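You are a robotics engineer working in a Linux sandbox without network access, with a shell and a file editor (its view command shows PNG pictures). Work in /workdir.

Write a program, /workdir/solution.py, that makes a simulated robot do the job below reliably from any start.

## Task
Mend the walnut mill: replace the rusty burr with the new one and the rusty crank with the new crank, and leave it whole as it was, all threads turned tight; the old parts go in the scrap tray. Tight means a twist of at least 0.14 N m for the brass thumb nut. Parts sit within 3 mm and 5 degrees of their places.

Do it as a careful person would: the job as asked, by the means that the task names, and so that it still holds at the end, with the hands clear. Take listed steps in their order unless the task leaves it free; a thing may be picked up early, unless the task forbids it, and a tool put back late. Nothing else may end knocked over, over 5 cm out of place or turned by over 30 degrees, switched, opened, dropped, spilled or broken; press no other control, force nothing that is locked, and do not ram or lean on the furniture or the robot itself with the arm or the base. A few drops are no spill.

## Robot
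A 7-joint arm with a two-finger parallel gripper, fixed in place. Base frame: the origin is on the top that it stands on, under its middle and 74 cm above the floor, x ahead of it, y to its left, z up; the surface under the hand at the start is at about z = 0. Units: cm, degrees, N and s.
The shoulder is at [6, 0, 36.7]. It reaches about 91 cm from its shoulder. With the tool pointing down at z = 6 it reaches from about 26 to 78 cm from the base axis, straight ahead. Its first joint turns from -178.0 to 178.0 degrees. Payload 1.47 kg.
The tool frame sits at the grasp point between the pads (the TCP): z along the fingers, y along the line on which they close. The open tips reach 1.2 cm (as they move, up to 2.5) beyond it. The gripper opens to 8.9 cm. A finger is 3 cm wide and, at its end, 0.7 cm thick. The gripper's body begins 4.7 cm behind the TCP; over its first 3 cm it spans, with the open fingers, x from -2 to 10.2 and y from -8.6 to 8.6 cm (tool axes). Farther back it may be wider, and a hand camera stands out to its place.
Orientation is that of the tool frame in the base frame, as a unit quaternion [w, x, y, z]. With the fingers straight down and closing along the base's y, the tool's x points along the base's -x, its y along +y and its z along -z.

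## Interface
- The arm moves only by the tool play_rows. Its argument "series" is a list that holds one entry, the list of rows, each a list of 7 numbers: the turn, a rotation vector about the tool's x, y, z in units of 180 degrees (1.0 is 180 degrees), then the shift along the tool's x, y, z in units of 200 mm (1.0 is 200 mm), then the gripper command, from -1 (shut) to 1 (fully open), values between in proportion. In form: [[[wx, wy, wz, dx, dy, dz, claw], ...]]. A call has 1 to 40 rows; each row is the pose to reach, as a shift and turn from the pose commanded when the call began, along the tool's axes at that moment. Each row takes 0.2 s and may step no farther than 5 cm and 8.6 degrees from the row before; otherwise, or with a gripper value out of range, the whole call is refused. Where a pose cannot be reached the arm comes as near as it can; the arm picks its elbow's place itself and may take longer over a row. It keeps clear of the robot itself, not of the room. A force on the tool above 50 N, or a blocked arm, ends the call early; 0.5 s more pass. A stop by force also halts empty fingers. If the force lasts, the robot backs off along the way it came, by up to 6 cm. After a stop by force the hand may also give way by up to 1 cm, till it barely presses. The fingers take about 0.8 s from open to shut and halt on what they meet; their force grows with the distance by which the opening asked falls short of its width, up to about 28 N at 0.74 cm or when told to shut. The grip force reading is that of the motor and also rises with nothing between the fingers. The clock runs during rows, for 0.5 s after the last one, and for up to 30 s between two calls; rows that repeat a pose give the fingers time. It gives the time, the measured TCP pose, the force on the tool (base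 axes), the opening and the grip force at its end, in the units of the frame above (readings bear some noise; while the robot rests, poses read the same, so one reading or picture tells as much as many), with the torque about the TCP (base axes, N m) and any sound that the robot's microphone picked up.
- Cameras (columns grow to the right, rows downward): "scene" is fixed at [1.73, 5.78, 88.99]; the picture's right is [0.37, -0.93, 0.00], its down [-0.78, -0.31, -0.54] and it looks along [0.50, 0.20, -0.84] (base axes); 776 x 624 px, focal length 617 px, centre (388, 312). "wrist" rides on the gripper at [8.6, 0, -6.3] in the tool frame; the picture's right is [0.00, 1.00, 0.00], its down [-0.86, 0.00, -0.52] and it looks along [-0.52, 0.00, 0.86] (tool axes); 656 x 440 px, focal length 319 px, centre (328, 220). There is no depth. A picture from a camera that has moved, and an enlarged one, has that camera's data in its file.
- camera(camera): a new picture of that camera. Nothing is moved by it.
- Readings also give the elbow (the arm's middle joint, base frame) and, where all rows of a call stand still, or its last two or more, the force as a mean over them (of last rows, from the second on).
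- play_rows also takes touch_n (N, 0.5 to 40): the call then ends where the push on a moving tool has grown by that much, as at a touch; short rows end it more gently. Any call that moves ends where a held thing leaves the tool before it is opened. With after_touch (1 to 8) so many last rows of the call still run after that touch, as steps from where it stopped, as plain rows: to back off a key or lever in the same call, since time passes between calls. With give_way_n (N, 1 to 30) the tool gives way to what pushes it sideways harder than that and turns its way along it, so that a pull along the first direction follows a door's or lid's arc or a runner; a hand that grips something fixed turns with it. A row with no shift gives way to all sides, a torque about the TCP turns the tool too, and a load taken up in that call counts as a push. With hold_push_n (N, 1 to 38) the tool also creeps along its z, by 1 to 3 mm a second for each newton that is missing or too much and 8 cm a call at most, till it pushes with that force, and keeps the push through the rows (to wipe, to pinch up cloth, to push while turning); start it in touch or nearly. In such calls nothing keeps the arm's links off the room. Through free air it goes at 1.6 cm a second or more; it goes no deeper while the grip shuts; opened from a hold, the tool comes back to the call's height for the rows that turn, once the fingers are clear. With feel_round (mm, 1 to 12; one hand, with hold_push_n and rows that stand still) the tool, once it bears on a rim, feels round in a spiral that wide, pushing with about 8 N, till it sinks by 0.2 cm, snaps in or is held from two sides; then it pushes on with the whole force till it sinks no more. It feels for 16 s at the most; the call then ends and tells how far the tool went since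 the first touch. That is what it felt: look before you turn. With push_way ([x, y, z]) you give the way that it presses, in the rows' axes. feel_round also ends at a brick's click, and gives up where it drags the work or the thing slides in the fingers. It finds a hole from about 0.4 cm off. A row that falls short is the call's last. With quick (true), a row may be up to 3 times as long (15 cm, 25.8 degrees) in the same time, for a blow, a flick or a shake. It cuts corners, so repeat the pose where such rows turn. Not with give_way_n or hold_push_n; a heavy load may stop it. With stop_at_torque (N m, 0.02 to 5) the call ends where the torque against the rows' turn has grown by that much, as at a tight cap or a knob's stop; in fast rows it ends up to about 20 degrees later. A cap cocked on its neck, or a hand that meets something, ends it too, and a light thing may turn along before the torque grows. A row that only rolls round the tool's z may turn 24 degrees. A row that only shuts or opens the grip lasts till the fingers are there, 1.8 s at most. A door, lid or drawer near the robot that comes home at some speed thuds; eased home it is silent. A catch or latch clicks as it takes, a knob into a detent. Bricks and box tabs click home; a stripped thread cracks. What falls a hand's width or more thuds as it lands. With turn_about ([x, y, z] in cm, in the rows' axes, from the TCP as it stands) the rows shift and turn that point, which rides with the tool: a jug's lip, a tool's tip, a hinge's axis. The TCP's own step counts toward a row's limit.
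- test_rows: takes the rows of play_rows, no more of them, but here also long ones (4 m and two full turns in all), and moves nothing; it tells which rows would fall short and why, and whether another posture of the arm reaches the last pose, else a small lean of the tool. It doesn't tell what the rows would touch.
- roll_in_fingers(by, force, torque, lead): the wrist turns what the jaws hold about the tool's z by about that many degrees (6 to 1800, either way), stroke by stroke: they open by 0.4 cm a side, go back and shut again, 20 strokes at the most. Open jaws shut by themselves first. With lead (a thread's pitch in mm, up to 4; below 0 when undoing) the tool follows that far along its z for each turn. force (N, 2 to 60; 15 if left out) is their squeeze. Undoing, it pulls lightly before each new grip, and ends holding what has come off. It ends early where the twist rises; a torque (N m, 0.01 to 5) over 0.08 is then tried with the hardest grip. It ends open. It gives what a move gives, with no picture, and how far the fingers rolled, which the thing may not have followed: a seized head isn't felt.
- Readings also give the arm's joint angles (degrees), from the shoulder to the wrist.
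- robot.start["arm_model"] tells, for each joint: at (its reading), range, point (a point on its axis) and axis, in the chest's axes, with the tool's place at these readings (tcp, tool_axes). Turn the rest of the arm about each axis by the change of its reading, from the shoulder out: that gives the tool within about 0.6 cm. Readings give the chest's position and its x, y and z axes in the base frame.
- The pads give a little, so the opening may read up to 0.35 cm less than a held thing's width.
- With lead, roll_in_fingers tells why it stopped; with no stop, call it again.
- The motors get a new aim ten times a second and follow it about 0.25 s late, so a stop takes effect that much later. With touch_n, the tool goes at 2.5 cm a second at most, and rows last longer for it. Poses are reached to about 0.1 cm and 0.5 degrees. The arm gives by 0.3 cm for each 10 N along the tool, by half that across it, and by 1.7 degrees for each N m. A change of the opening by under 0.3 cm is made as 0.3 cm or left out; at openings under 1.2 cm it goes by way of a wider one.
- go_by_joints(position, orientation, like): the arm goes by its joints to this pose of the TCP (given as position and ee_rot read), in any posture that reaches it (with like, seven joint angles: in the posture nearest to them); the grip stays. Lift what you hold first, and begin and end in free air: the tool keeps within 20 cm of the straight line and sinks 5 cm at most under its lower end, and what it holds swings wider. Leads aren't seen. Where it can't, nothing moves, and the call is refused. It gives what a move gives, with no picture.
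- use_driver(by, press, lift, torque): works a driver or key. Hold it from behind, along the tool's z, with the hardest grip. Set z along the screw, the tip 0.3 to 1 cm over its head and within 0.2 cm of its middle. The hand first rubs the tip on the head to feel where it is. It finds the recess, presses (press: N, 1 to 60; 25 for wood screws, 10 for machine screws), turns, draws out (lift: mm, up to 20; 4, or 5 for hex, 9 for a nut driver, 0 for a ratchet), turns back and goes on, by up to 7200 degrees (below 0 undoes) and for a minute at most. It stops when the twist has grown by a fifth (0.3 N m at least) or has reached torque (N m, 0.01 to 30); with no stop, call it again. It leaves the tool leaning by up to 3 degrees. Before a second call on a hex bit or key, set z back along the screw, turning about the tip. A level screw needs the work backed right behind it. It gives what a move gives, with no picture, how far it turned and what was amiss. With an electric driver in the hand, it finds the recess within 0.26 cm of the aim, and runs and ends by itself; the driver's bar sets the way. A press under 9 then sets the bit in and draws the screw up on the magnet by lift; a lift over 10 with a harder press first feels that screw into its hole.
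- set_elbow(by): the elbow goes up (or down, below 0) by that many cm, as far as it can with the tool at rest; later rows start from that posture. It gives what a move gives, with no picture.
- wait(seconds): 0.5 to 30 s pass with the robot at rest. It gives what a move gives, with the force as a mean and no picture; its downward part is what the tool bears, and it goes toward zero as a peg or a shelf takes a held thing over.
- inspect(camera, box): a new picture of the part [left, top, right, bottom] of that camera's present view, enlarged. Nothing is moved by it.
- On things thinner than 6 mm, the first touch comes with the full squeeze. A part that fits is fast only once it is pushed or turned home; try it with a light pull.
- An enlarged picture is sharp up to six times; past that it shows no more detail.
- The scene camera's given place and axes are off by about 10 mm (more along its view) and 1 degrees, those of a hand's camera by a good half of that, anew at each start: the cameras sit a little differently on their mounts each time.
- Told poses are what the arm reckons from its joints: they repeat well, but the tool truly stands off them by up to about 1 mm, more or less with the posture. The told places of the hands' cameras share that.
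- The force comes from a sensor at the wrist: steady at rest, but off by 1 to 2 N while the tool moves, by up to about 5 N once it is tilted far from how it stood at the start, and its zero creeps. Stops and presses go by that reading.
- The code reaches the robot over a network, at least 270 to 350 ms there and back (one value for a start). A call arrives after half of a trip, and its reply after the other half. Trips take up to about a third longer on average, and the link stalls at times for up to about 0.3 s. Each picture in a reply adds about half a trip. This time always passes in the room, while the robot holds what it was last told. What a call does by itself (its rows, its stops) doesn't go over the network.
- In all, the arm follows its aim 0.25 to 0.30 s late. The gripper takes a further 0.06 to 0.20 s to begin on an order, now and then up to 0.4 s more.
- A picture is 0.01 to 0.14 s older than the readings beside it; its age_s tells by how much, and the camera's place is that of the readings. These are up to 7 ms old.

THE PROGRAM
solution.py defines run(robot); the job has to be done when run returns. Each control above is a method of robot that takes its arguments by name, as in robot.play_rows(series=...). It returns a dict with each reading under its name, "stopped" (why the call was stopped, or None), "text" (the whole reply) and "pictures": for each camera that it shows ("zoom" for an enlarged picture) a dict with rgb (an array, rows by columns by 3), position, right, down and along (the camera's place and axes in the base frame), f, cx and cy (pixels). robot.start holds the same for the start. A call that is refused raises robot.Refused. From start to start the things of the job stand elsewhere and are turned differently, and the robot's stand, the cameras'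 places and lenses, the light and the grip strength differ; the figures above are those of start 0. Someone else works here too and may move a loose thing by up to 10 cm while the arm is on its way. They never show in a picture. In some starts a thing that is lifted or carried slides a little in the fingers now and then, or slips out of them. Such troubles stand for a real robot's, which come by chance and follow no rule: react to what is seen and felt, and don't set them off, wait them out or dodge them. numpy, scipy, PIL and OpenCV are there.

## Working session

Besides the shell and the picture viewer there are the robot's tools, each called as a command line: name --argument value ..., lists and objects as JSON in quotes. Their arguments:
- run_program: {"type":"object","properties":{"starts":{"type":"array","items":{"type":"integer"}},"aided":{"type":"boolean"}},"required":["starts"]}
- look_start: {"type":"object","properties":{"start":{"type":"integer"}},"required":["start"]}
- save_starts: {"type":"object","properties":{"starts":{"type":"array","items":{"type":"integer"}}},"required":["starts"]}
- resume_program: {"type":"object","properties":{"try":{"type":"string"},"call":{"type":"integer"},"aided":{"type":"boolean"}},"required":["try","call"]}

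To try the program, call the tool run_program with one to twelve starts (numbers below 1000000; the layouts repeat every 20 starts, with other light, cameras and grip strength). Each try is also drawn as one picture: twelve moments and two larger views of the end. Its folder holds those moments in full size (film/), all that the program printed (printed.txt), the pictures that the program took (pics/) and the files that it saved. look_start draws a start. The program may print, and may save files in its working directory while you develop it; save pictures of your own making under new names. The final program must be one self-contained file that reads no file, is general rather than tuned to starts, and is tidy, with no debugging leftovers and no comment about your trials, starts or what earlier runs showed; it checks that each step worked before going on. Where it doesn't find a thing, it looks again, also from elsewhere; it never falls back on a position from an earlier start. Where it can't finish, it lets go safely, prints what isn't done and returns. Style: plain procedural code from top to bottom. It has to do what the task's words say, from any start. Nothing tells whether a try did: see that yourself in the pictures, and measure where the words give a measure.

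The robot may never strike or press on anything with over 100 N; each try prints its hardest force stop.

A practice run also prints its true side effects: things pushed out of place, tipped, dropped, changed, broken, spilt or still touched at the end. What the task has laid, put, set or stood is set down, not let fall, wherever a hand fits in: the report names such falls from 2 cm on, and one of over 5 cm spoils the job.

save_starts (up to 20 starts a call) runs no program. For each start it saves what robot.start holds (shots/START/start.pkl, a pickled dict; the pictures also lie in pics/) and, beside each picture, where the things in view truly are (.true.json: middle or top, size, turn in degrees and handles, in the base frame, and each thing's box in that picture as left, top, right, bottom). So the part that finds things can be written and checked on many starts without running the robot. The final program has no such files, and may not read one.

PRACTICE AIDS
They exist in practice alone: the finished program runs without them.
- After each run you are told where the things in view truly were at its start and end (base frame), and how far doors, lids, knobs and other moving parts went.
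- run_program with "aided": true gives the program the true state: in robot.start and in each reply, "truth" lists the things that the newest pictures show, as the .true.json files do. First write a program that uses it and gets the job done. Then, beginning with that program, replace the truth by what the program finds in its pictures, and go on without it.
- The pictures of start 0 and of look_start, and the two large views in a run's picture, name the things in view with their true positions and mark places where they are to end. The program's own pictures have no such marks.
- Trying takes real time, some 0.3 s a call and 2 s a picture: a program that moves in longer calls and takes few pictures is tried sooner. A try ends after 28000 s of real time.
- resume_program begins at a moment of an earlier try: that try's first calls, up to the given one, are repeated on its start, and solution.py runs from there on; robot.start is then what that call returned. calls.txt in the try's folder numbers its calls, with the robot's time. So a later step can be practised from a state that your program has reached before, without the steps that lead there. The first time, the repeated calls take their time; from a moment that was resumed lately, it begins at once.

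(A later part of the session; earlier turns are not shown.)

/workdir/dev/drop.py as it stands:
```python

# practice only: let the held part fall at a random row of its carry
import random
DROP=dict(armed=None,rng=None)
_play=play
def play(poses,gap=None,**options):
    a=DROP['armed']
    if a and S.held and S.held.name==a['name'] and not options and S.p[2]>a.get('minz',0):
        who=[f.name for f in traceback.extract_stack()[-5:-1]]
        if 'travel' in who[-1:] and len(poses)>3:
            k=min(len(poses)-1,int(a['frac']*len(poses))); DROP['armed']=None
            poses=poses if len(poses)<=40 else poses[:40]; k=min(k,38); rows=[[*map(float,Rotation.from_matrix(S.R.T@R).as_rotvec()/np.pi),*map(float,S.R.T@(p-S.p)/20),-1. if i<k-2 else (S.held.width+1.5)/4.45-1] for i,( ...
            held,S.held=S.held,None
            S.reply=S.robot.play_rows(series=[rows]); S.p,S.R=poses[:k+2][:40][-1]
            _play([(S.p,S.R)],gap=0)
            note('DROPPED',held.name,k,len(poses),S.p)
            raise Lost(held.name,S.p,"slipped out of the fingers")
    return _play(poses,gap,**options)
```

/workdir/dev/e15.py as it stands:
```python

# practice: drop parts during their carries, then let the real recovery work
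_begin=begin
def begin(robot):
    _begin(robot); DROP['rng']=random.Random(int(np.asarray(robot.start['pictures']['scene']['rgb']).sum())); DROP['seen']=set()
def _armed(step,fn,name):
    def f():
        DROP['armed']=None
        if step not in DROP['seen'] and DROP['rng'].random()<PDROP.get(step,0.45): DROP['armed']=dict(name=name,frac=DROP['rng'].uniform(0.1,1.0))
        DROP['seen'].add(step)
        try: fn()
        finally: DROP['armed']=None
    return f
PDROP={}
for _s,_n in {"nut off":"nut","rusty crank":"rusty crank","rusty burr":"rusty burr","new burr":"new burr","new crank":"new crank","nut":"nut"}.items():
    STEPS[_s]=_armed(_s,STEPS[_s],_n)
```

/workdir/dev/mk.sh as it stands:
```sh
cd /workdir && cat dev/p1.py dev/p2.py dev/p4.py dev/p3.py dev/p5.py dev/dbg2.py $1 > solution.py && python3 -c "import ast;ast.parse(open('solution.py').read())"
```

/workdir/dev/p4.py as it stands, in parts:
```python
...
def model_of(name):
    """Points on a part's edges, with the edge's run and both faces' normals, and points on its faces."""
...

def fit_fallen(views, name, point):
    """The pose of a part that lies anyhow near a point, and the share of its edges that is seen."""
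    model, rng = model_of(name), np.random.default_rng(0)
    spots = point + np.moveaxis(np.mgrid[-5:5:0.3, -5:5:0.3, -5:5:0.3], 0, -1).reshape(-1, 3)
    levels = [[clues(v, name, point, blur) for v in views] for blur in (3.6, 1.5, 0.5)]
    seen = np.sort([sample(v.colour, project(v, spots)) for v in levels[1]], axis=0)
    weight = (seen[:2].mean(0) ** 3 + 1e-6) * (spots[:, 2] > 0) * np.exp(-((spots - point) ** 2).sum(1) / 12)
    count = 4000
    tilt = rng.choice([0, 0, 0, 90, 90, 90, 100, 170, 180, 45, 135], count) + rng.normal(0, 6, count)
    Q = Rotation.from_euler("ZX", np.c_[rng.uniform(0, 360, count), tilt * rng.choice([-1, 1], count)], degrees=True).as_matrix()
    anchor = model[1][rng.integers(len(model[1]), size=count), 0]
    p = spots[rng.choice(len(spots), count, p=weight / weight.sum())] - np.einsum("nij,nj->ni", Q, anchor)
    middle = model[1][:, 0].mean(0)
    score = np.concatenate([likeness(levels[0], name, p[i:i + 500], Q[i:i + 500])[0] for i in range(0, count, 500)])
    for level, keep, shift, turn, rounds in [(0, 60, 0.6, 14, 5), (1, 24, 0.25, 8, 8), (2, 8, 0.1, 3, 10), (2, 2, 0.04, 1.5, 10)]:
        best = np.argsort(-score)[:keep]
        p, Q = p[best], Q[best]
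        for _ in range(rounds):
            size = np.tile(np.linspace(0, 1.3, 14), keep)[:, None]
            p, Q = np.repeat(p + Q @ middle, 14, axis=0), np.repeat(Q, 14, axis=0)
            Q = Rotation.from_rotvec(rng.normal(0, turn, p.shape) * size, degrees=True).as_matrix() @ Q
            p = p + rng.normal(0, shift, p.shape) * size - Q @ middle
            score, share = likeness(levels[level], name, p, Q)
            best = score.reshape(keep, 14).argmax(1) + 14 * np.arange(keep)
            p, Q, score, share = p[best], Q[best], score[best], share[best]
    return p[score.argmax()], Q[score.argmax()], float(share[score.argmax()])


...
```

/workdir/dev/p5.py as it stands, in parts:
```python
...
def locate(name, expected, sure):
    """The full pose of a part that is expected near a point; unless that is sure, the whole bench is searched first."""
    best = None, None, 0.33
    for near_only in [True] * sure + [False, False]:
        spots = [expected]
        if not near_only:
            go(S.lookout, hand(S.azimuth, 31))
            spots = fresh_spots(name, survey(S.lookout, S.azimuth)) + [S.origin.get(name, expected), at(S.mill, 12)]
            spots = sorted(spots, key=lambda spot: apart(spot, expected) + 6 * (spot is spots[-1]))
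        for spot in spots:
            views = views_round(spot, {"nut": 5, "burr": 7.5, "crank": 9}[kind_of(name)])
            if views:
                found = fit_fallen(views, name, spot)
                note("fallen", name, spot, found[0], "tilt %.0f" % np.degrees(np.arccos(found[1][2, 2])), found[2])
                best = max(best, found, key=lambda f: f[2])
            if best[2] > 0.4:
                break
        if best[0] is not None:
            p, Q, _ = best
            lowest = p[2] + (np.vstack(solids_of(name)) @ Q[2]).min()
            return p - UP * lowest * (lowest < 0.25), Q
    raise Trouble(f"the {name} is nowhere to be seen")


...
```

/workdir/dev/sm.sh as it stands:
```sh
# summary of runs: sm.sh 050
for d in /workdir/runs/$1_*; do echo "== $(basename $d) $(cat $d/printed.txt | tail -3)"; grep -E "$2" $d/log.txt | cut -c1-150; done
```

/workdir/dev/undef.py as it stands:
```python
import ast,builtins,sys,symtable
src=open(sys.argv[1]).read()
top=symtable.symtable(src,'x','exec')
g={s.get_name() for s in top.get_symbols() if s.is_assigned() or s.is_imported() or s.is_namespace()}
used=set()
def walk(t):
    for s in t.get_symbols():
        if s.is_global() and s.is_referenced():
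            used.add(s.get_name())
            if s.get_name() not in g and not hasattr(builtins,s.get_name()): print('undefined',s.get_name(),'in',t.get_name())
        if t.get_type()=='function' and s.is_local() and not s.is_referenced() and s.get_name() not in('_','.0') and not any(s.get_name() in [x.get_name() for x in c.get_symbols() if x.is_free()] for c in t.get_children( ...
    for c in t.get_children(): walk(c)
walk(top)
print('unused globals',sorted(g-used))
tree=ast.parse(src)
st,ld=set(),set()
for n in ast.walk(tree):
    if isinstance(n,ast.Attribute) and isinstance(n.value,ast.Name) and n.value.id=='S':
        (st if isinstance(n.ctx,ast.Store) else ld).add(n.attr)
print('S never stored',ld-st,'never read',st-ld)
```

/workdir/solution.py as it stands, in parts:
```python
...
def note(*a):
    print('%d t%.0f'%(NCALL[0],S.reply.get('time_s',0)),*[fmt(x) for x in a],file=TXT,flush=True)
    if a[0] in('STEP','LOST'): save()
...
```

```bash
cd /workdir; sh dev/mk.sh; for d in $(ls -d runs/* | tail -3); do echo $d; grep -vE "^ +H" $d/log.txt | cut -c1-150; done
```

```text
runs/067_start128
118 t232 fallen nut [48.25 -9.29 23.66] [50.79 -6.12 14.6 ] tilt 94 0.00
133 t263 fallen nut [49.97 -7.11 12.  ] [51.8  -5.65  9.35] tilt 170 0.33
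165 t318 fallen rusty crank [49.97 -7.11 14.4 ] [49.78 -7.66  4.7 ] tilt 70 0.28
180 t350 fallen rusty crank [49.97 -7.11 12.  ] [49.58 -6.78 11.38] tilt 82 0.27
190 t376 fallen rusty crank [ 26.47 -18.61   1.  ] [ 25.43 -19.12   1.03] tilt 2 0.52
200 t398 fallen nut [51.82 -5.82 10.32] [52.25 -5.19  9.96] tilt 89 0.53
200 t398 any grip -2.67 [50.36 -6.71 11.66] [  44.87   -8.61   11.66 -124.6    12.55  -19.57] 2.90 4.10 [0.51 0.86 0.  ]
      T 218 brass thumb nut [52.4, 7.7, 1.5] 148.0 90
      T 218 rusty burr [50.0, -7.1, 9.9] -179.0 0
226 t474 fallen nut [52.92  7.53  1.49] [51.93  6.75  1.56] tilt 90 0.62
226 t474 any grip -0.85 [52.39  7.57  3.03] [ 47.     9.26   3.03 -40.58   0.28  -0.3 ] 1.90 3.10 [0.04 1.   0.  ]
      T 245 brass thumb nut [54.3, 12.4, 1.5] -153.0 90
253 t534 fallen nut [52.64 11.5   1.48] [54.69 11.43  1.57] tilt 90 0.60
253 t534 any grip 0.72 [54.82 11.13  3.22] [ 50.07  12.85   3.22 -75.88  14.02   2.97] 2.90 4.10 [0.04 0.26 0.97]
      T 273 brass thumb nut [53.3, 15.4, 1.0] -54.0 0
281 t600 fallen nut [53.73 15.45  1.13] [53.33 15.28  1.93] tilt 1 0.60
290 t624 hopper [-0.01  0.04 -0.13] 2.08 0.60
290 t624 RECOVERED
290 t624 DONE
runs/068_start134
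119 t225 fallen nut [44.04 26.99 20.84] [45.09 24.36  9.43] tilt 134 0.33
135 t257 fallen nut [47.33 23.3  12.  ] [44.74 24.84  8.97] tilt 139 0.51
167 t312 fallen rusty crank [47.33 23.3  14.4 ] [44.76 25.14  9.7 ] tilt 101 0.32
185 t348 fallen rusty crank [47.33 23.3  12.  ] [44.3  24.44  9.27] tilt 127 0.28
197 t379 fallen rusty crank [38.83  4.8   1.  ] [36.21 -0.99  1.49] tilt 88 0.51
197 t379 any grip 0.83 [37.44  7.44  3.12] [ 32.3   13.31   3.12 148.77  -4.66  -7.58] 2.35 3.55 [ 0.   -0.26  0.97]
      T 220 rusty crank [37.4, 39.5, 2.3] -62.0 0
231 t457 fallen rusty crank [39.02 38.08  2.14] [35.47 43.08  0.96] tilt 1 0.55
242 t486 fallen nut [45.31 24.53  9.72] [44.73 24.87  9.01] tilt 137 0.51
242 t486 any grip -5.89 [46.99 23.66 11.39] [ 47.33  29.99  11.39 -58.96  15.76  10.3 ] 2.90 3.60 [ 0.  0. -1.]
      T 258 brass thumb nut [30.5, 29.7, 1.0] -172.0 180
272 t566 fallen nut [30.42 29.46  0.99] [30.47 29.65  0.04] tilt 179 0.58
272 t566 any grip -2.81 [29.39 29.43  3.19] [ 37.59  51.52   3.19 -39.5  -33.65 -40.61] 2.90 4.10 [ 0.91  0.33 -0.26]
      T 294 brass thumb nut [29.9, 30.8, 1.5] -158.0 90
303 t636 fallen nut [30.09 30.36  1.7 ] [30.26 29.88  1.53] tilt 90 0.60
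303 t636 any grip 0.75 [30.51 29.43  3.27] [  38.3    50.21    3.27 -117.99   13.91   -5.  ] 2.90 4.10 [0.02 0.26 0.97]
      T 326 brass thumb nut [30.3, 29.1, 1.0] -80.0 0
332 t707 fallen nut [30.4  29.2   1.13] [30.31 29.05  1.92] tilt 1 0.63
341 t731 hopper [ 0.04  0.03 -0.16] 1.41 0.54
341 t731 RECOVERED
341 t731 DONE
runs/069_start120
116 t228 fallen nut [53.45 33.13 16.46] [55.56 35.84 14.78] tilt 93 0.00
126 t252 fallen nut [51.41 39.39  1.  ] [51.37 39.61  0.03] tilt 180 0.59
126 t252 any grip -2.78 [50.29 39.22  3.04] [ 59.16  41.53   3.04 -21.59 -19.88 -50.12] 2.90 4.10 [ 0.93  0.25 -0.26]
      T 147 brass thumb nut [40.3, 29.0, 1.5] -133.0 90
156 t322 fallen nut [40.57 28.85  1.68] [40.18 28.7   0.84] tilt 157 0.34
156 t322 any grip -1.60 [39.53 28.31  3.25] [ 43.89  40.17   3.25  -5.74  -5.55 -46.45] 2.90 4.10 [-1.   -0.03  0.  ]
      T 168 brass thumb nut [40.4, 28.8, 1.5] -146.0 90
180 t375 fallen nut [40.5  28.94  1.51] [40.84 28.12  1.48] tilt 91 0.60
180 t375 any grip 0.22 [40.11 28.14  3.65] [ 44.22  39.52   3.65 -95.52   1.9  -15.73] 2.90 4.10 [-0.19  0.46  0.87]
      T 202 brass thumb nut [37.2, 28.3, 1.0] 55.0 0
211 t455 fallen nut [37.42 29.05  1.28] [37.12 28.4   1.94] tilt 1 0.59
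225 t484 hopper [ 0.1   0.09 -0.11] 2.03 0.49
225 t484 RECOVERED
225 t484 DONE
```

```bash
cd /workdir; python3 - <<'E'
s=open('dev/p4.py').read()
s=s.replace('def fit_fallen(views, name, point):','def fit_fallen(views, name, point, seed=0):').replace("model, rng = model_of(name), np.random.default_rng(0)","model, rng = model_of(name), np.random.default_rng(seed)")
open('dev/p4.py','w').write(s)
s=open('dev/p5.py').read()
old=s[s.index("            if views:\n"):s.index("        if best[0] is not None:")]
new='''            for seed in range(3 * bool(views)):
                found = fit_fallen(views, name, spot, seed)
                note("fallen", name, spot, found[0], "tilt %.0f" % np.degrees(np.arccos(found[1][2, 2])), found[2])
                best = max(best, found, key=lambda f: f[2])
                if not 0.15 < found[2] < 0.45:
                    break
            if best[2] > 0.4:
                break
'''
s=s.replace(old,new)
open('dev/p5.py','w').write(s)
E
sed -n '/^def locate/,/^def pinches/p' dev/p5.py; sh dev/mk.sh "dev/drop.py dev/e15.py"; python3 dev/undef.py solution.py | grep -v "unused local"
```

```text
def locate(name, expected, sure):
    """The full pose of a part that is expected near a point; unless that is sure, the whole bench is searched first."""
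    best = None, None, 0.33
    for near_only in [True] * sure + [False, False]:
        spots = [expected]
        if not near_only:
            go(S.lookout, hand(S.azimuth, 31))
            spots = fresh_spots(name, survey(S.lookout, S.azimuth)) + [S.origin.get(name, expected), at(S.mill, 12)]
            spots = sorted(spots, key=lambda spot: apart(spot, expected) + 6 * (spot is spots[-1]))
        for spot in spots:
            views = views_round(spot, {"nut": 5, "burr": 7.5, "crank": 9}[kind_of(name)])
            for seed in range(3 * bool(views)):
                found = fit_fallen(views, name, spot, seed)
                note("fallen", name, spot, found[0], "tilt %.0f" % np.degrees(np.arccos(found[1][2, 2])), found[2])
                best = max(best, found, key=lambda f: f[2])
                if not 0.15 < found[2] < 0.45:
                    break
            if best[2] > 0.4:
                break
        if best[0] is not None:
            p, Q, _ = best
            lowest = p[2] + (np.vstack(solids_of(name)) @ Q[2]).min()
            return p - UP * lowest * (lowest < 0.25), Q
    raise Trouble(f"the {name} is nowhere to be seen")


def pinches_of(name):
undefined STATE in restore
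unused globals ['restore', 'sys']
S never stored set() never read {'dbg'}
```

run_program --starts '[223,225,227,228,229,230,231,232]' --aided true

```text
start 223: the program ran to its end; ended at 1250 s after 572 calls; force stops 0; side effects: none; picture: runs/070_start223/film.png
truly, at the start (base frame, cm): new burr middle [30.5, 23.1, 4.4], turned 180.0 degrees; enamel hopper middle [17.0, 45.0, 9.8], turned -90.0 degrees; new crank middle [8.8, 46.7, 2.3], turned 93.0 degrees; brass thumb nut middle [17.0, 45.0, 15.3], turned -90.0 degrees; rusty burr middle [17.0, 45.0, 9.9], turned -90.0 degrees; rusty crank middle [17.0, 40.9, 15.5], turned -90.0 degrees; scrap top [15.0, 72.0, 0.4], turned -90.0 degrees; leaflet middle [44.5, 54.5, 13.3], turned -107.0 degrees
truly, at the end (base frame, cm): new burr middle [17.0, 45.0, 9.9], turned 180.0 degrees; enamel hopper middle [17.0, 45.0, 9.8], turned -90.0 degrees; new crank middle [17.1, 41.0, 15.5], turned -90.0 degrees; brass thumb nut middle [17.0, 45.0, 15.3], turned 61.0 degrees; rusty burr middle [16.9, 76.9, 4.8], turned 158.0 degrees; rusty crank middle [13.0, 74.1, 2.7], turned 119.0 degrees; scrap top [15.0, 73.1, 0.4], turned -91.0 degrees; leaflet middle [44.8, 54.5, 13.3], turned -106.0 degrees; scrap tray middle [15.0, 73.1, 1.4], turned -91.0 degrees

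start 225: the program ran to its end; ended at 392 s after 175 calls; force stops 0; side effects: none; picture: runs/070_start225/film.png
truly, at the start (base frame, cm): new burr middle [36.4, 30.1, 4.4], turned -112.0 degrees; enamel hopper middle [50.9, 19.8, 9.8], turned -135.0 degrees; new crank middle [48.0, 1.8, 2.3], turned -109.0 degrees; brass thumb nut middle [50.9, 19.8, 15.3], turned -135.0 degrees; rusty burr middle [50.9, 19.8, 9.9], turned -135.0 degrees; rusty crank middle [48.0, 16.9, 15.5], turned -135.0 degrees; scrap top [68.6, 40.3, 0.4], turned -135.0 degrees
truly, at the end (base frame, cm): new burr middle [36.4, 30.1, 4.4], turned -112.0 degrees; enamel hopper middle [50.9, 19.8, 9.8], turned -135.0 degrees; new crank middle [48.0, 1.8, 2.3], turned -109.0 degrees; brass thumb nut middle [47.7, 37.6, 1.0], turned -112.0 degrees; rusty burr middle [50.9, 19.8, 9.9], turned -133.0 degrees; rusty crank middle [33.6, 15.7, 1.3], turned -101.0 degrees; scrap top [69.0, 40.5, 0.4], turned -136.0 degrees; leaflet middle [74.1, -1.7, 13.3], turned -141.0 degrees
Stopped: the arm did not get where it was sent.
Not done: rusty crank in the tray, rusty burr in the tray, new burr fitted, new crank fitted, nut turned tight, crank set to its old angle

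start 227: the program ran to its end; ended at 523 s after 216 calls; force stops 0; side effects: wm crank old was dropped, not set down; picture: runs/070_start227/film.png
truly, at the start (base frame, cm): new burr middle [25.7, 19.3, 4.4], turned -32.0 degrees; enamel hopper middle [54.5, 23.3, 9.8], turned -135.0 degrees; new crank middle [60.7, 11.8, 2.3], turned -15.0 degrees; brass thumb nut middle [54.5, 23.3, 15.3], turned -135.0 degrees; rusty burr middle [54.5, 23.3, 9.9], turned -135.0 degrees; rusty crank middle [51.5, 20.4, 15.5], turned -135.0 degrees; scrap top [72.1, 43.8, 0.4], turned -135.0 degrees
truly, at the end (base frame, cm): new burr middle [25.7, 19.3, 4.4], turned -32.0 degrees; enamel hopper middle [54.4, 23.2, 9.8], turned -129.0 degrees; new crank middle [60.7, 11.8, 2.3], turned -15.0 degrees; brass thumb nut middle [51.3, 41.1, 1.0], turned -115.0 degrees; rusty burr middle [54.5, 23.3, 9.9], turned -134.0 degrees; rusty crank middle [59.5, 23.9, 8.8], turned -171.0 degrees; scrap top [72.1, 43.8, 0.4], turned -135.0 degrees; scrap tray middle [72.1, 43.8, 1.4], turned -135.0 degrees
Stopped: the rusty crank is nowhere to be seen.
Not done: rusty crank in the tray, rusty burr in the tray, new burr fitted, new crank fitted, nut turned tight, crank set to its old angle

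start 228: the program ran to its end; ended at 969 s after 455 calls; force stops 0; side effects: none; picture: runs/070_start228/film.png
truly, at the start (base frame, cm): new burr middle [21.7, -2.9, 4.4], turned -40.0 degrees; enamel hopper middle [50.0, -7.0, 9.8], turned 180.0 degrees; new crank middle [29.4, -5.5, 2.3], turned 80.0 degrees; brass thumb nut middle [50.0, -7.0, 15.3], turned -180.0 degrees; rusty burr middle [50.0, -7.0, 9.9], turned 180.0 degrees; rusty crank middle [45.9, -7.0, 15.5], turned -180.0 degrees; scrap top [77.0, -5.0, 0.4], turned 180.0 degrees; leaflet middle [41.1, -41.0, 13.3], turned 175.0 degrees
truly, at the end (base frame, cm): new burr middle [50.0, -7.0, 9.9], turned 1.0 degrees; enamel hopper middle [50.0, -7.0, 9.8], turned 180.0 degrees; new crank middle [45.9, -7.0, 15.5], turned 180.0 degrees; brass thumb nut middle [50.0, -7.0, 15.3], turned -124.0 degrees; rusty burr middle [80.0, -7.7, 4.8], turned -171.0 degrees; rusty crank middle [78.6, -3.0, 2.7], turned 30.0 degrees; scrap top [77.0, -5.0, 0.4], turned 180.0 degrees; scrap tray middle [77.0, -5.0, 1.4], turned 180.0 degrees; leaflet middle [41.1, -41.0, 13.3], turned 175.0 degrees

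start 229: the program ran to its end; ended at 1036 s after 481 calls; force stops 0; side effects: none; picture: runs/070_start229/film.png
truly, at the start (base frame, cm): new burr middle [43.3, 11.7, 4.4], turned 47.0 degrees; enamel hopper middle [43.8, 26.9, 9.8], turned -135.0 degrees; new crank middle [33.3, 3.4, 2.3], turned -113.0 degrees; brass thumb nut middle [43.8, 26.9, 15.3], turned -135.0 degrees; rusty burr middle [43.8, 26.9, 9.9], turned -135.0 degrees; rusty crank middle [40.9, 24.0, 15.5], turned -135.0 degrees; scrap top [61.5, 47.4, 0.4], turned -135.0 degrees; leaflet middle [66.2, 10.6, 13.3], turned -138.0 degrees
truly, at the end (base frame, cm): new burr middle [43.8, 26.9, 9.9], turned 44.0 degrees; enamel hopper middle [43.9, 26.9, 9.8], turned -135.0 degrees; new crank middle [41.0, 23.9, 15.5], turned -135.0 degrees; brass thumb nut middle [43.8, 26.9, 15.3], turned -46.0 degrees; rusty burr middle [63.0, 51.5, 4.8], turned -131.0 degrees; rusty crank middle [61.1, 46.2, 2.7], turned -180.0 degrees; leaflet middle [66.2, 10.6, 13.3], turned -138.0 degrees; scrap tray middle [61.5, 47.4, 1.4], turned -135.0 degrees

start 230: the program ran to its end; ended at 2629 s after 1265 calls; force stops 0; side effects: none; picture: runs/070_start230/film.png
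truly, at the start (base frame, cm): new burr middle [25.5, 28.1, 4.4], turned 120.0 degrees; enamel hopper middle [40.3, 16.3, 9.8], turned -135.0 degrees; new crank middle [31.1, -1.5, 2.3], turned -172.0 degrees; brass thumb nut middle [40.3, 16.3, 15.3], turned -135.0 degrees; rusty burr middle [40.3, 16.3, 9.9], turned -135.0 degrees; rusty crank middle [37.4, 13.4, 15.5], turned -135.0 degrees; scrap top [58.0, 36.8, 0.4], turned -135.0 degrees
truly, at the end (base frame, cm): new burr middle [40.4, 16.3, 9.9], turned 46.0 degrees; enamel hopper middle [40.4, 16.3, 9.8], turned -131.0 degrees; new crank middle [37.5, 13.4, 15.5], turned -137.0 degrees; brass thumb nut middle [40.3, 16.3, 15.3], turned 118.0 degrees; rusty burr middle [59.9, 40.7, 4.8], turned -34.0 degrees; rusty crank middle [55.6, 35.3, 2.7], turned 0.0 degrees; scrap top [57.9, 37.0, 0.4], turned -135.0 degrees; leaflet middle [62.0, -10.7, 13.3], turned -132.0 degrees; scrap tray middle [57.9, 37.0, 1.4], turned -135.0 degrees

start 231: the program crashed; ended at 290 s after 142 calls; force stops 0; side effects: wm nut is still touched; picture: runs/070_start231/film.png
truly, at the start (base frame, cm): new burr middle [52.6, 11.1, 4.4], turned 114.0 degrees; enamel hopper middle [43.8, 19.8, 9.8], turned -135.0 degrees; new crank middle [22.4, 10.0, 2.3], turned 105.0 degrees; brass thumb nut middle [43.8, 19.8, 15.3], turned -135.0 degrees; rusty burr middle [43.8, 19.8, 9.9], turned -135.0 degrees; rusty crank middle [40.9, 16.9, 15.5], turned -135.0 degrees; scrap top [61.5, 40.3, 0.4], turned -135.0 degrees
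truly, at the end (base frame, cm): new burr middle [52.6, 11.1, 4.4], turned 114.0 degrees; enamel hopper middle [43.8, 19.8, 9.8], turned -135.0 degrees; new crank middle [22.4, 10.0, 2.3], turned 105.0 degrees; brass thumb nut middle [39.9, 28.5, 42.7], turned -173.0 degrees; rusty burr middle [43.8, 19.8, 9.9], turned -135.0 degrees; rusty crank middle [40.9, 16.6, 15.1], turned -132.0 degrees; scrap top [61.5, 40.3, 0.4], turned -135.0 degrees
.py", line 1627, in shift
    set_down(top, Q)
    ~~~~~~~~^^^^^^^^
  File "solution.py", line 977, in set_down
    go(p + 4 * UP, R)
    ~~^^^^^^^^^^^^^^^
  File "solution.py", line 790, in go
    unfold(S.p, S.R)
    ~~~~~~^^^^^^^^^^
  File "solution.py", line 178, in unfold
    S.reply = S.robot.go_by_joints(position=p.tolist(), orientation=[w, x, y, z],
              ~~~~~~~~~~~~~~~~~~~~^^^^^^^^^^^^^^^^^^^^^^^^^^^^^^^^^^^^^^^^^^^^^^^
                                   like=[bearing(p - SHOULDER), 0, 0, 120, 0, 60, -polar(p, R)[3]])
                                   ^^^^^^^^^^^^^^^^^^^^^^^^^^^^^^^^^^^^^^^^^^^^^^^^^^^^^^^^^^^^^^^^
  File "solution.py", line 1767, in call
    out=getattr(s.r,n)(**k); NCALL[0]+=1
           ~~~~~~~~~~~~^^
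Refused: it found no way there; nothing moved

During handling of the above exception, another exception occurred:

Traceback (most recent call last):
  File "solution.py", line 1789, in run
    try: _run(Proxy(robot))
         ~~~~^^^^^^^^^^^^^^
  File "solution.py", line 1742, in run
    let_go_safely()
    ~~~~~~~~~~~~~^^
  File "solution.py", line 1726, in let_go_safely
    set_down(*free_spot(up=held_pose()[1][2]))
    ~~~~~~~~^^^^^^^^^^^^^^^^^^^^^^^^^^^^^^^^^^
  File "solution.py", line 977, in set_down
    go(p + 4 * UP, R)
    ~~^^^^^^^^^^^^^^^
  File "solution.py", line 790, in go
    unfold(S.p, S.R)
    ~~~~~~^^^^^^^^^^
  File "solution.py", line 178, in unfold
    S.reply = S.robot.go_by_joints(position=p.tolist(), orientation=[w, x, y, z],
              ~~~~~~~~~~~~~~~~~~~~^^^^^^^^^^^^^^^^^^^^^^^^^^^^^^^^^^^^^^^^^^^^^^^
  File "solution.py", line 1767, in call
    out=getattr(s.r,n)(**k); NCALL[0]+=1
Refused: it found no way there; nothing moved

start 232: the program ran to its end; ended at 1826 s after 846 calls; force stops 0; side effects: wm crank was dropped, not set down; wm nut was dropped, not set down; wm crank old was dropped, not set down; picture: runs/070_start232/film.png
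truly, at the start (base frame, cm): new burr middle [40.7, 1.2, 4.4], turned 120.0 degrees; enamel hopper middle [47.4, 16.3, 9.8], turned -135.0 degrees; new crank middle [30.1, 22.9, 2.3], turned -36.0 degrees; brass thumb nut middle [47.4, 16.3, 15.3], turned -135.0 degrees; rusty burr middle [47.4, 16.3, 9.9], turned -135.0 degrees; rusty crank middle [44.5, 13.3, 15.5], turned -135.0 degrees; scrap top [65.1, 36.8, 0.4], turned -135.0 degrees; scrap tray middle [65.1, 36.8, 1.4], turned -135.0 degrees
truly, at the end (base frame, cm): new burr middle [47.3, 16.2, 9.9], turned 130.0 degrees; enamel hopper middle [47.5, 16.3, 9.8], turned -140.0 degrees; new crank middle [32.2, -3.5, 1.3], turned 86.0 degrees; brass thumb nut middle [49.3, 17.8, 10.0], turned -170.0 degrees; rusty burr middle [60.8, 35.3, 4.8], turned -102.0 degrees; rusty crank middle [66.6, 39.4, 2.7], turned -91.0 degrees; scrap top [65.1, 36.8, 0.4], turned -135.0 degrees; leaflet middle [70.5, -7.2, 13.3], turned -129.0 degrees; scrap tray middle [65.1, 36.8, 1.4], turned -135.0 degrees
Stopped: could not take hold of the nut.
Not done: nut turned tight, crank set to its old angle
```

```bash
cd /workdir; sh dev/mk.sh; sh dev/sm.sh 070 "LOST|DONE|DROPPED|STOPPED|nudge|scrapped|hopper" | grep -v "slipped out" | cut -c1-110
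```

```text
== 070_start223 
113 t240 scrapped rusty crank 0.86
123 t267 DROPPED rusty burr 8 12 [17.16 69.16 17.39]
199 t443 hopper [-0.09  0.05 -0.12] 1.59 0.61
212 t474 scrapped rusty burr 0.97
225 t500 DROPPED new burr 12 20 [22.13 40.04 26.74]
249 t548 nudge [27.22 32.52  3.24] [ 38.83  56.88   3.24 141.93   3.92 -21.11] [0.   5.86 0.  ]
319 t730 hopper [ 0.08  0.05 -0.13] 1.93 0.60
379 t846 STOPPED stopped in row 3: the held thing left the tool; the commanded pose is now the measured one
452 t994 hopper [ 0.11  0.03 -0.12] 2.09 0.61
571 t1248 DONE
== 070_start225 Stopped: the arm did not get where it was sent.
Not done: rusty crank in the tray, rusty burr in the tray, new burr fitted, new crank fitted, nut turned tight
101 t224 DROPPED rusty crank 23 31 [63.58 33.87 17.09]
== 070_start227 Stopped: the rusty crank is nowhere to be seen.
Not done: rusty crank in the tray, rusty burr in the tray, new burr fitted, new crank fitted, nut turned tight
103 t226 DROPPED rusty crank 11 32 [59.67 28.25 23.41]
      T 108 enamel hopper [54.4, 23.2, 9.8] -129.0 0
== 070_start228 
111 t238 scrapped rusty crank 0.85
128 t277 scrapped rusty burr 0.99
165 t357 DROPPED new crank 4 21 [30.45 -9.7  13.92]
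207 t437 hopper [ 0.06  0.09 -0.11] 2.22 0.61
252 t525 DROPPED nut 15 33 [ 41.89 -15.23  22.12]
353 t753 hopper [ 0.03 -0.17 -0.04] 0.77 0.54
454 t967 DONE
== 070_start229 
87 t189 DROPPED nut 14 22 [32.9  36.62 13.47]
130 t279 hopper [ 0.11  0.06 -0.09] 1.52 0.50
141 t304 DROPPED rusty crank 14 31 [52.47 36.13 20.59]
209 t467 hopper [-0.01  0.09 -0.14] 1.86 0.48
222 t500 scrapped rusty crank 0.65
236 t533 scrapped rusty burr 0.98
      T 291 enamel hopper [43.9, 26.9, 9.8] -135.0 0
296 t667 LOST the nut lies where the hand cannot get at it
368 t808 hopper [ 0.1   0.11 -0.07] 2.23 0.53
480 t1033 DONE
== 070_start230 
86 t179 DROPPED nut 2 19 [40.4  16.31 28.46]
      T 92 enamel hopper [40.4, 16.4, 9.8] -135.0 0
306 t678 hopper [ 0.    0.01 -0.1 ] 1.96 0.64
313 t703 DROPPED rusty crank 17 20 [58.4  35.88 13.75]
377 t836 hopper [ 0.01 -0.   -0.09] 1.94 0.62
391 t871 scrapped rusty crank 0.71
399 t893 DROPPED rusty burr 6 13 [51.22 27.46 21.75]
      T 404 enamel hopper [42.4, 17.5, 9.8] -128.0 32
425 t934 nudge [55.29 23.71  3.28] [ 54.69  25.69   3.28 116.54  20.72  -6.64] [ 5.44 -3.14  0.  ]
487 t1112 hopper [ 3.25  1.94 -0.27] 31.22 0.64
      T 499 enamel hopper [40.4, 16.3, 9.8] -130.0 0
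505 t1157 hopper [-0.04  0.01 -0.09] 2.00 0.62
518 t1194 scrapped rusty burr 0.96
556 t1274 DROPPED new crank 8 14 [40.28 12.98 22.07]
639 t1452 hopper [ 0.17 -0.07 -0.07] 1.77 0.62
698 t1562 DROPPED nut 34 37 [40.39 16.31 22.1 ]
      T 704 enamel hopper [40.4, 16.4, 9.8] -131.0 0
905 t2020 hopper [ 0.01 -0.   -0.09] 1.97 0.65
      T 1164 enamel hopper [40.4, 16.3, 9.8] -131.0 0
1264 t2626 DONE
Refused: it found no way there; nothing moved
87 t185 DROPPED nut 12 21 [34.13 28.98 14.5 ]
== 070_start232 Stopped: could not take hold of the nut.
Not done: nut turned tight, crank set to its old angle
101 t222 DROPPED rusty crank 7 14 [56.81 25.08 21.38]
192 t443 hopper [ 0.09  0.06 -0.11] 1.95 0.59
207 t485 scrapped rusty crank 0.41
215 t507 DROPPED rusty burr 4 13 [53.74 23.61 24.52]
      T 220 enamel hopper [49.7, 16.8, 9.7] -135.0 32
271 t628 hopper [ 3.69  0.82 -0.34] 31.93 0.70
      T 283 enamel hopper [47.4, 16.3, 9.8] -140.0 0
289 t674 hopper [-0.03 -0.02 -0.1 ] 1.60 0.62
303 t712 scrapped rusty burr 0.98
316 t733 DROPPED new burr 4 15 [44.23  7.01 22.71]
357 t806 hopper [-0.02 -0.03 -0.12] 1.55 0.62
406 t897 STOPPED stopped in row 10: the held thing left the tool; the commanded pose is now the measured one
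473 t1038 hopper [-0.02 -0.02 -0.12] 1.54 0.62
484 t1057 STOPPED stopped in row 4: the held thing left the tool; the commanded pose is now the measured one
528 t1139 hopper [-0.02 -0.03 -0.11] 1.43 0.59
571 t1221 DROPPED nut 17 24 [47.33 18.41 22.66]
689 t1476 hopper [-0.06  0.05 -0.12] 2.25 0.60
692 t1482 LOST the new crank is not to be seen on the mill
793 t1709 hopper [-0.03  0.1  -0.12] 2.16 0.60
```

```bash
cd /workdir; wc -l solution.py; for s in 225 231; do echo == $s; grep -E "fallen|any grip|LOST" runs/070_start$s/log.txt | cut -c1-150; tail -16 runs/070_start$s/moves.txt | sed -E 's/ F \[.*\] gap/ gap/' | cut -c1-230; done
```

```text
1801 solution.py
== 225
101 t224 LOST the rusty crank slipped out of the fingers
126 t267 fallen rusty crank [59.37 31.38  3.5 ] [66.04 24.53  1.48] tilt 87 0.53
126 t267 any grip -0.55 [67.25 24.31  3.08] [ 65.9   21.65   3.08 -62.48  -2.84   1.65] 1.10 2.30 [ 0. -1.  0.]
152 t335 fallen rusty crank [31.47 10.69  1.4 ] [37.11  8.4   1.38] tilt 92 0.54
152 t335 any grip 0.74 [28.85 10.68  3.29] [  25.23   25.04    3.29 -144.81   10.15  -10.05] 2.35 3.55 [ 0.   -0.26  0.97]
160 play_rows shift/move/play t 363.8 [28.82 10.72 12.02] [-119.9   13.9   -2.3] gap 2.35 [15, -14, 17, 175, 63, 14, 91] 
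161 play_rows go/travel/play t 366.2 [28.86  9.98 11.46] [-111.5    7.9    7. ] gap 2.35 [13, -11, 28, 178, 53, 3, 100] 
162 set_elbow shift/set_down/go t 367.4 [28.89 10.   11.48] [-111.6    8.     7.1] gap 2.35 [13, -11, 28, 178, 53, 3, 100] 
163 play_rows go/travel/play t 368.5 [28.88 10.   11.48] [-111.6    8.     7.1] gap 2.35 [13, -11, 28, 178, 53, 3, 100] 
164 set_elbow shift/set_down/go t 369.7 [28.88 10.   11.48] [-111.6    8.     7.1] gap 2.35 [13, -11, 28, 178, 53, 3, 100] 
165 play_rows go/travel/play t 370.9 [28.88 10.   11.48] [-111.6    8.     7.1] gap 2.35 [13, -11, 28, 178, 53, 3, 100] 
166 set_elbow shift/set_down/go t 372.1 [28.88 10.   11.48] [-111.6    8.     7.1] gap 2.35 [13, -11, 28, 178, 53, 3, 100] 
167 play_rows go/travel/play t 373.2 [28.88 10.   11.48] [-111.6    8.     7.1] gap 2.35 [13, -11, 28, 178, 53, 3, 100] 
168 set_elbow let_go_safely/set_down/go t 375.5 [28.88 10.   11.48] [-111.6    8.     7.1] gap 2.35 [13, -11, 28, 178, 53, 3, 100] 
169 play_rows go/travel/play t 379.9 [33.19 11.1   7.31] [-9.7  8.3  7. ] gap 2.35 [4, 10, 16, 160, 27, 16, 4] 
170 play_rows set_down/move/play t 381.2 [33.22 11.16  5.16] [-9.7  8.3  7. ] gap 2.35 [0, 16, 20, 159, 26, 11, 4] 
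171 play_rows touch/move/play t 385.0 [33.23 11.1   3.37] [-9.7  8.3  7. ] gap 2.35 [0, 21, 20, 158, 26, 7, 3] stopped in row 14: the force on the tool changed by as much as was asked; the commanded pose now lies on the row's line
172 play_rows set_down/move/play t 386.1 [33.19 11.1   3.43] [-9.7  8.3  7. ] gap 2.35 [0, 21, 20, 158, 26, 8, 3] 
173 play_rows let_go/fingers/play t 387.8 [33.22 11.11  3.43] [-9.7  8.3  7. ] gap 3.61 [0, 21, 20, 158, 26, 8, 3] 
174 play_rows set_down/move/play t 390.3 [33.3  11.12  8.38] [-9.7  8.3  7. ] gap 3.61 [0, 7, 19, 160, 25, 19, 6] 
175 play_rows run/move/play t 392.2 [33.3  11.09 16.45] [-9.9  8.2  7. ] gap 3.61 [0, -12, 18, 160, 23, 39, 9] 
== 231
87 t185 LOST the nut slipped out of the fingers
116 t232 fallen nut [43.87 19.8  17.  ] [44.32 20.51 13.26] tilt 152 0.00
127 t258 fallen nut [20.87 23.3   1.  ] [20.49 23.28 -0.02] tilt 179 0.58
127 t258 any grip -2.79 [21.   22.49  3.11] [ 27.03  56.3    3.11  66.82  46.53 -20.06] 2.90 4.10 [-0.25  0.93 -0.26]
123 play_rows go/travel/play t 253.3 [21.11 27.64 16.11] [87.6  0.1 -0.1] gap 8.87 [74, -10, -13, 160, -5, 30, -23] 
125 play_rows go/travel/play t 257.1 [16.55 23.53 16.13] [177.5   0.1  -0.1] gap 8.87 [86, -24, -25, 170, -18, 33, -99] 
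126 set_elbow locate/views_round/go t 258.2 [16.57 23.55 16.13] [177.3   0.1  -0.1] gap 8.87 [86, -24, -25, 170, -18, 33, -99] 
128 set_elbow shift/reach_in/go t 261.7 [16.57 23.55 16.13] [177.3   0.1  -0.1] gap 8.87 [86, -24, -25, 170, -18, 33, -99] 
129 play_rows go/travel/play t 265.1 [22.67 19.89  9.63] [123.1 -50.6  -0. ] gap 4.03 [118, -40, -115, 164, 19, 25, -136] 
130 set_elbow shift/reach_in/go t 266.9 [22.68 19.9   9.61] [123.2 -50.6  -0.2] gap 4.03 [150, -19, -136, 160, 58, 42, -164] 
131 play_rows reach_in/move/play t 268.3 [22.71 19.86  5.64] [123.  -50.8  -0.1] gap 4.03 [145, -36, -134, 157, 49, 28, -163] 
132 play_rows reach_in/move/play t 273.1 [21.   22.53  3.16] [123.1 -50.6  -0. ] gap 4.03 [141, -52, -130, 158, 36, 12, -154] 
133 play_rows take_hold/fingers/play t 275.0 [20.99 22.52  3.16] [123.  -50.6   0.1] gap 2.95 [141, -52, -130, 158, 36, 12, -154] 
134 play_rows shift/move/play t 277.1 [20.99 22.52  5.14] [123.1 -50.6  -0. ] gap 2.95 [138, -47, -126, 160, 36, 15, -151] 
135 play_rows shift/move/play t 278.1 [20.99 22.52  5.12] [123.1 -50.6  -0. ] gap 2.95 [138, -48, -126, 160, 36, 14, -151] 
136 play_rows shift/move/play t 280.0 [21.   22.48 12.04] [123.1 -50.5  -0.1] gap 2.95 [119, -31, -103, 166, 41, 28, -145] 
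137 set_elbow shift/set_down/go t 282.3 [21.01 22.49 11.99] [123.2 -50.7  -0.4] gap 2.95 [139, -14, -117, 163, 63, 43, -160] 
138 play_rows go/travel/play t 285.9 [40.18 27.66 45.02] [105.8 -50.6  -0. ] gap 2.95 [136, 22, -132, 121, 64, 93, -113] 
139 set_elbow let_go_safely/set_down/go t 288.3 [40.16 27.66 44.97] [105.8 -50.6   0.1] gap 2.95 [147, 18, -139, 122, 61, 89, -112] 
140 play_rows go/travel/play t 289.3 [40.16 27.67 44.98] [105.8 -50.6  -0. ] gap 2.95 [147, 18, -139, 122, 61, 89, -112] 
```

```bash
cd /workdir; grep -E "fallen|any grip|LOST| T " runs/070_start227/log.txt | tail -24 | cut -c1-150; echo; awk '$1>=571 || ($1=="T" && $2>=571)' runs/070_start232/log.txt | grep -v "^ *H" | cut -c1-140 | tail -62
```

```text
103 t226 LOST the rusty crank slipped out of the fingers
      T 108 enamel hopper [54.4, 23.2, 9.8] -129.0 0
      T 108 rusty burr [54.5, 23.3, 9.9] -134.0 0
      T 108 rusty crank [59.5, 23.9, 8.8] -171.0 112
129 t272 fallen rusty crank [62.49 23.88  6.  ] [62.65 24.39  6.78] tilt 10 0.23
129 t272 fallen rusty crank [62.49 23.88  6.  ] [55.64 18.77  4.22] tilt 89 0.25
129 t272 fallen rusty crank [62.49 23.88  6.  ] [63.15 24.66  5.72] tilt 162 0.21
141 t308 fallen rusty crank [54.42 23.31 14.55] [61.42 23.93  7.56] tilt 113 0.31
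141 t308 fallen rusty crank [54.42 23.31 14.55] [54.49 23.64 12.4 ] tilt 166 0.23
141 t308 fallen rusty crank [54.42 23.31 14.55] [54.42 23.33 11.58] tilt 165 0.22
150 t340 fallen rusty crank [54.49 23.38 12.  ] [54.38 23.07  6.79] tilt 156 0.20
150 t340 fallen rusty crank [54.49 23.38 12.  ] [53.74 23.6   9.32] tilt 92 0.25
150 t340 fallen rusty crank [54.49 23.38 12.  ] [53.77 23.61  9.4 ] tilt 93 0.24
160 t372 fallen rusty crank [50.99 40.88  1.  ] [52.89 39.34  1.65] tilt 82 0.00
185 t420 fallen rusty crank [62.49 24.38  6.  ] [62.81 24.27  6.09] tilt 23 0.24
185 t420 fallen rusty crank [62.49 24.38  6.  ] [61.69 22.03  2.79] tilt 114 0.26
185 t420 fallen rusty crank [62.49 24.38  6.  ] [55.41 18.58  3.31] tilt 91 0.27
195 t454 fallen rusty crank [54.42 23.31 14.55] [53.74 23.17 10.12] tilt 178 0.23
195 t454 fallen rusty crank [54.42 23.31 14.55] [54.23 23.23 12.69] tilt 142 0.24
195 t454 fallen rusty crank [54.42 23.31 14.55] [53.99 22.91 11.65] tilt 144 0.24
204 t484 fallen rusty crank [54.49 23.38 12.  ] [54.3  24.17  7.48] tilt 149 0.25
204 t484 fallen rusty crank [54.49 23.38 12.  ] [53.99 23.21  7.97] tilt 174 0.22
204 t484 fallen rusty crank [54.49 23.38 12.  ] [53.61 23.54  9.76] tilt 99 0.24
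215 t517 fallen rusty crank [50.99 40.88  1.  ] [52.57 39.18  1.63] tilt 80 0.00

      T 220 rusty burr [54.2, 18.0, 10.3] -63.0 75
      T 255 rusty burr [66.2, 14.0, 4.4] -118.0 0
      T 283 enamel hopper [47.4, 16.3, 9.8] -140.0 0
      T 297 rusty burr [60.7, 35.3, 9.7] -102.0 0
      T 303 rusty burr [60.8, 35.3, 4.8] -102.0 0
      T 312 new burr [40.7, 1.3, 4.4] 119.0 0
      T 322 new burr [40.6, 1.1, 4.4] 115.0 0
      T 367 new burr [40.6, 1.2, 4.4] 115.0 0
      T 373 new burr [47.4, 16.4, 19.9] 136.0 0
      T 383 new burr [47.4, 16.3, 9.9] 134.0 0
      T 404 new crank [30.1, 22.9, 2.3] -37.0 0
      T 411 new crank [29.6, 26.4, 1.3] -91.0 90
      T 450 new crank [30.0, 30.3, 2.3] 158.0 0
      T 482 new crank [29.9, 30.3, 2.3] 158.0 0
      T 489 new crank [31.7, 29.9, 2.3] 158.0 0
      T 539 new crank [31.6, 29.9, 2.3] 159.0 0
      T 544 new crank [44.5, 13.5, 16.8] -136.0 0
      T 552 new crank [44.3, 13.2, 15.0] -135.0 10
571 t1221 DROPPED nut 17 24 [47.33 18.41 22.66]
571 t1221 LOST the nut slipped out of the fingers
      T 578 new crank [35.6, -1.8, 1.3] 65.0 90
      T 578 brass thumb nut [43.7, 27.5, 1.5] -123.0 90
603 t1272 fallen nut [47.33 16.26 12.  ] [44.88 18.78 11.73] tilt 81 0.00
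619 t1309 fallen nut [43.83 27.26  1.  ] [44.44 27.02  1.55] tilt 90 0.61
619 t1309 any grip -0.86 [43.9  27.93  3.16] [47.08 36.39  3.16 20.54 -2.48  6.57] 1.90 3.10 [0.31 0.95 0.  ]
      T 637 brass thumb nut [37.7, 32.6, 1.5] -138.0 90
644 t1372 fallen nut [37.66 32.59  1.49] [38.25 31.86  1.61] tilt 90 0.61
644 t1372 any grip 0.43 [38.03 31.75  3.43] [ 45.1   44.75   3.43 -93.3    6.7   -7.32] 2.90 4.10 [0.02 0.5  0.87]
      T 664 brass thumb nut [37.0, 31.1, 1.0] 8.0 0
678 t1450 fallen nut [37.89 31.62  1.28] [36.97 31.12  1.92] tilt 1 0.61
689 t1476 hopper [-0.06  0.05 -0.12] 2.25 0.60
689 t1476 STEP nut
692 t1482 crank yaw 19.55 0.14
692 t1482 LOST the new crank is not to be seen on the mill
724 t1533 fallen new crank [47.33 16.26 12.  ] [45.11 13.18  6.86] tilt 162 0.22
724 t1533 fallen new crank [47.33 16.26 12.  ] [48.48 20.29 11.6 ] tilt 43 0.21
724 t1533 fallen new crank [47.33 16.26 12.  ] [47.94 20.94  9.24] tilt 161 0.21
739 t1573 fallen new crank [35.44 28.49  1.1 ] [37.38 30.92  1.45] tilt 95 0.00
751 t1604 fallen new crank [37.33 -2.74  1.  ] [34.95 -5.91  1.5 ] tilt 90 0.59
751 t1604 any grip 0.93 [36.7   2.37  3.27] [ 30.79   4.41   3.27 150.4   -1.33 -10.2 ] 2.35 3.55 [ 0.   -0.26  0.97]
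      T 772 new crank [37.0, 2.4, 2.3] -28.0 0
778 t1678 fallen new crank [38.87  1.84  2.14] [33.2   4.29  1.09] tilt 2 0.53
793 t1709 hopper [-0.03  0.1  -0.12] 2.16 0.60
793 t1709 STEP new crank
793 t1709 grip new crank ('hub ends', -90, 0) 2.25
797 t1722 look new crank [33.3   4.32  1.1 ] -27.96 0.94
799 t1724 look new crank [33.28  4.33  1.1 ] -27.55 0.94
      T 804 new crank [36.9, 2.5, 2.3] -28.0 0
      T 809 new crank [44.4, 13.5, 16.6] -136.0 2
809 t1750 slid new crank [ 0.05 -0.03] 0.63
811 t1755 lowered [0. 0. 0.] 0.08 [0.6, -1.5, 1.1]
      T 817 new crank [44.3, 13.2, 15.0] -136.0 10
817 t1766 crank hangs [ 0.05 -0.2  -0.21] [-135.71    9.26   -2.58] 0.79
818 t1769 STEP nut
820 t1774 crank yaw -1.28 0.96
820 t1774 grip nut ('nut', 45, 0) 2.50
822 t1778 look nut [36.96 31.12  1.9 ] 44.85 1.00
824 t1780 look nut [36.95 31.1   1.9 ] 44.85 1.00
      T 833 brass thumb nut [47.3, 16.3, 16.8] 129.0 0
833 t1798 slid nut [0. 0.] 0.88
834 t1801 nut touches [0.   0.   0.08] [0.4, -1.0, 1.2]
838 t1812 pull 4.25 0.16
```

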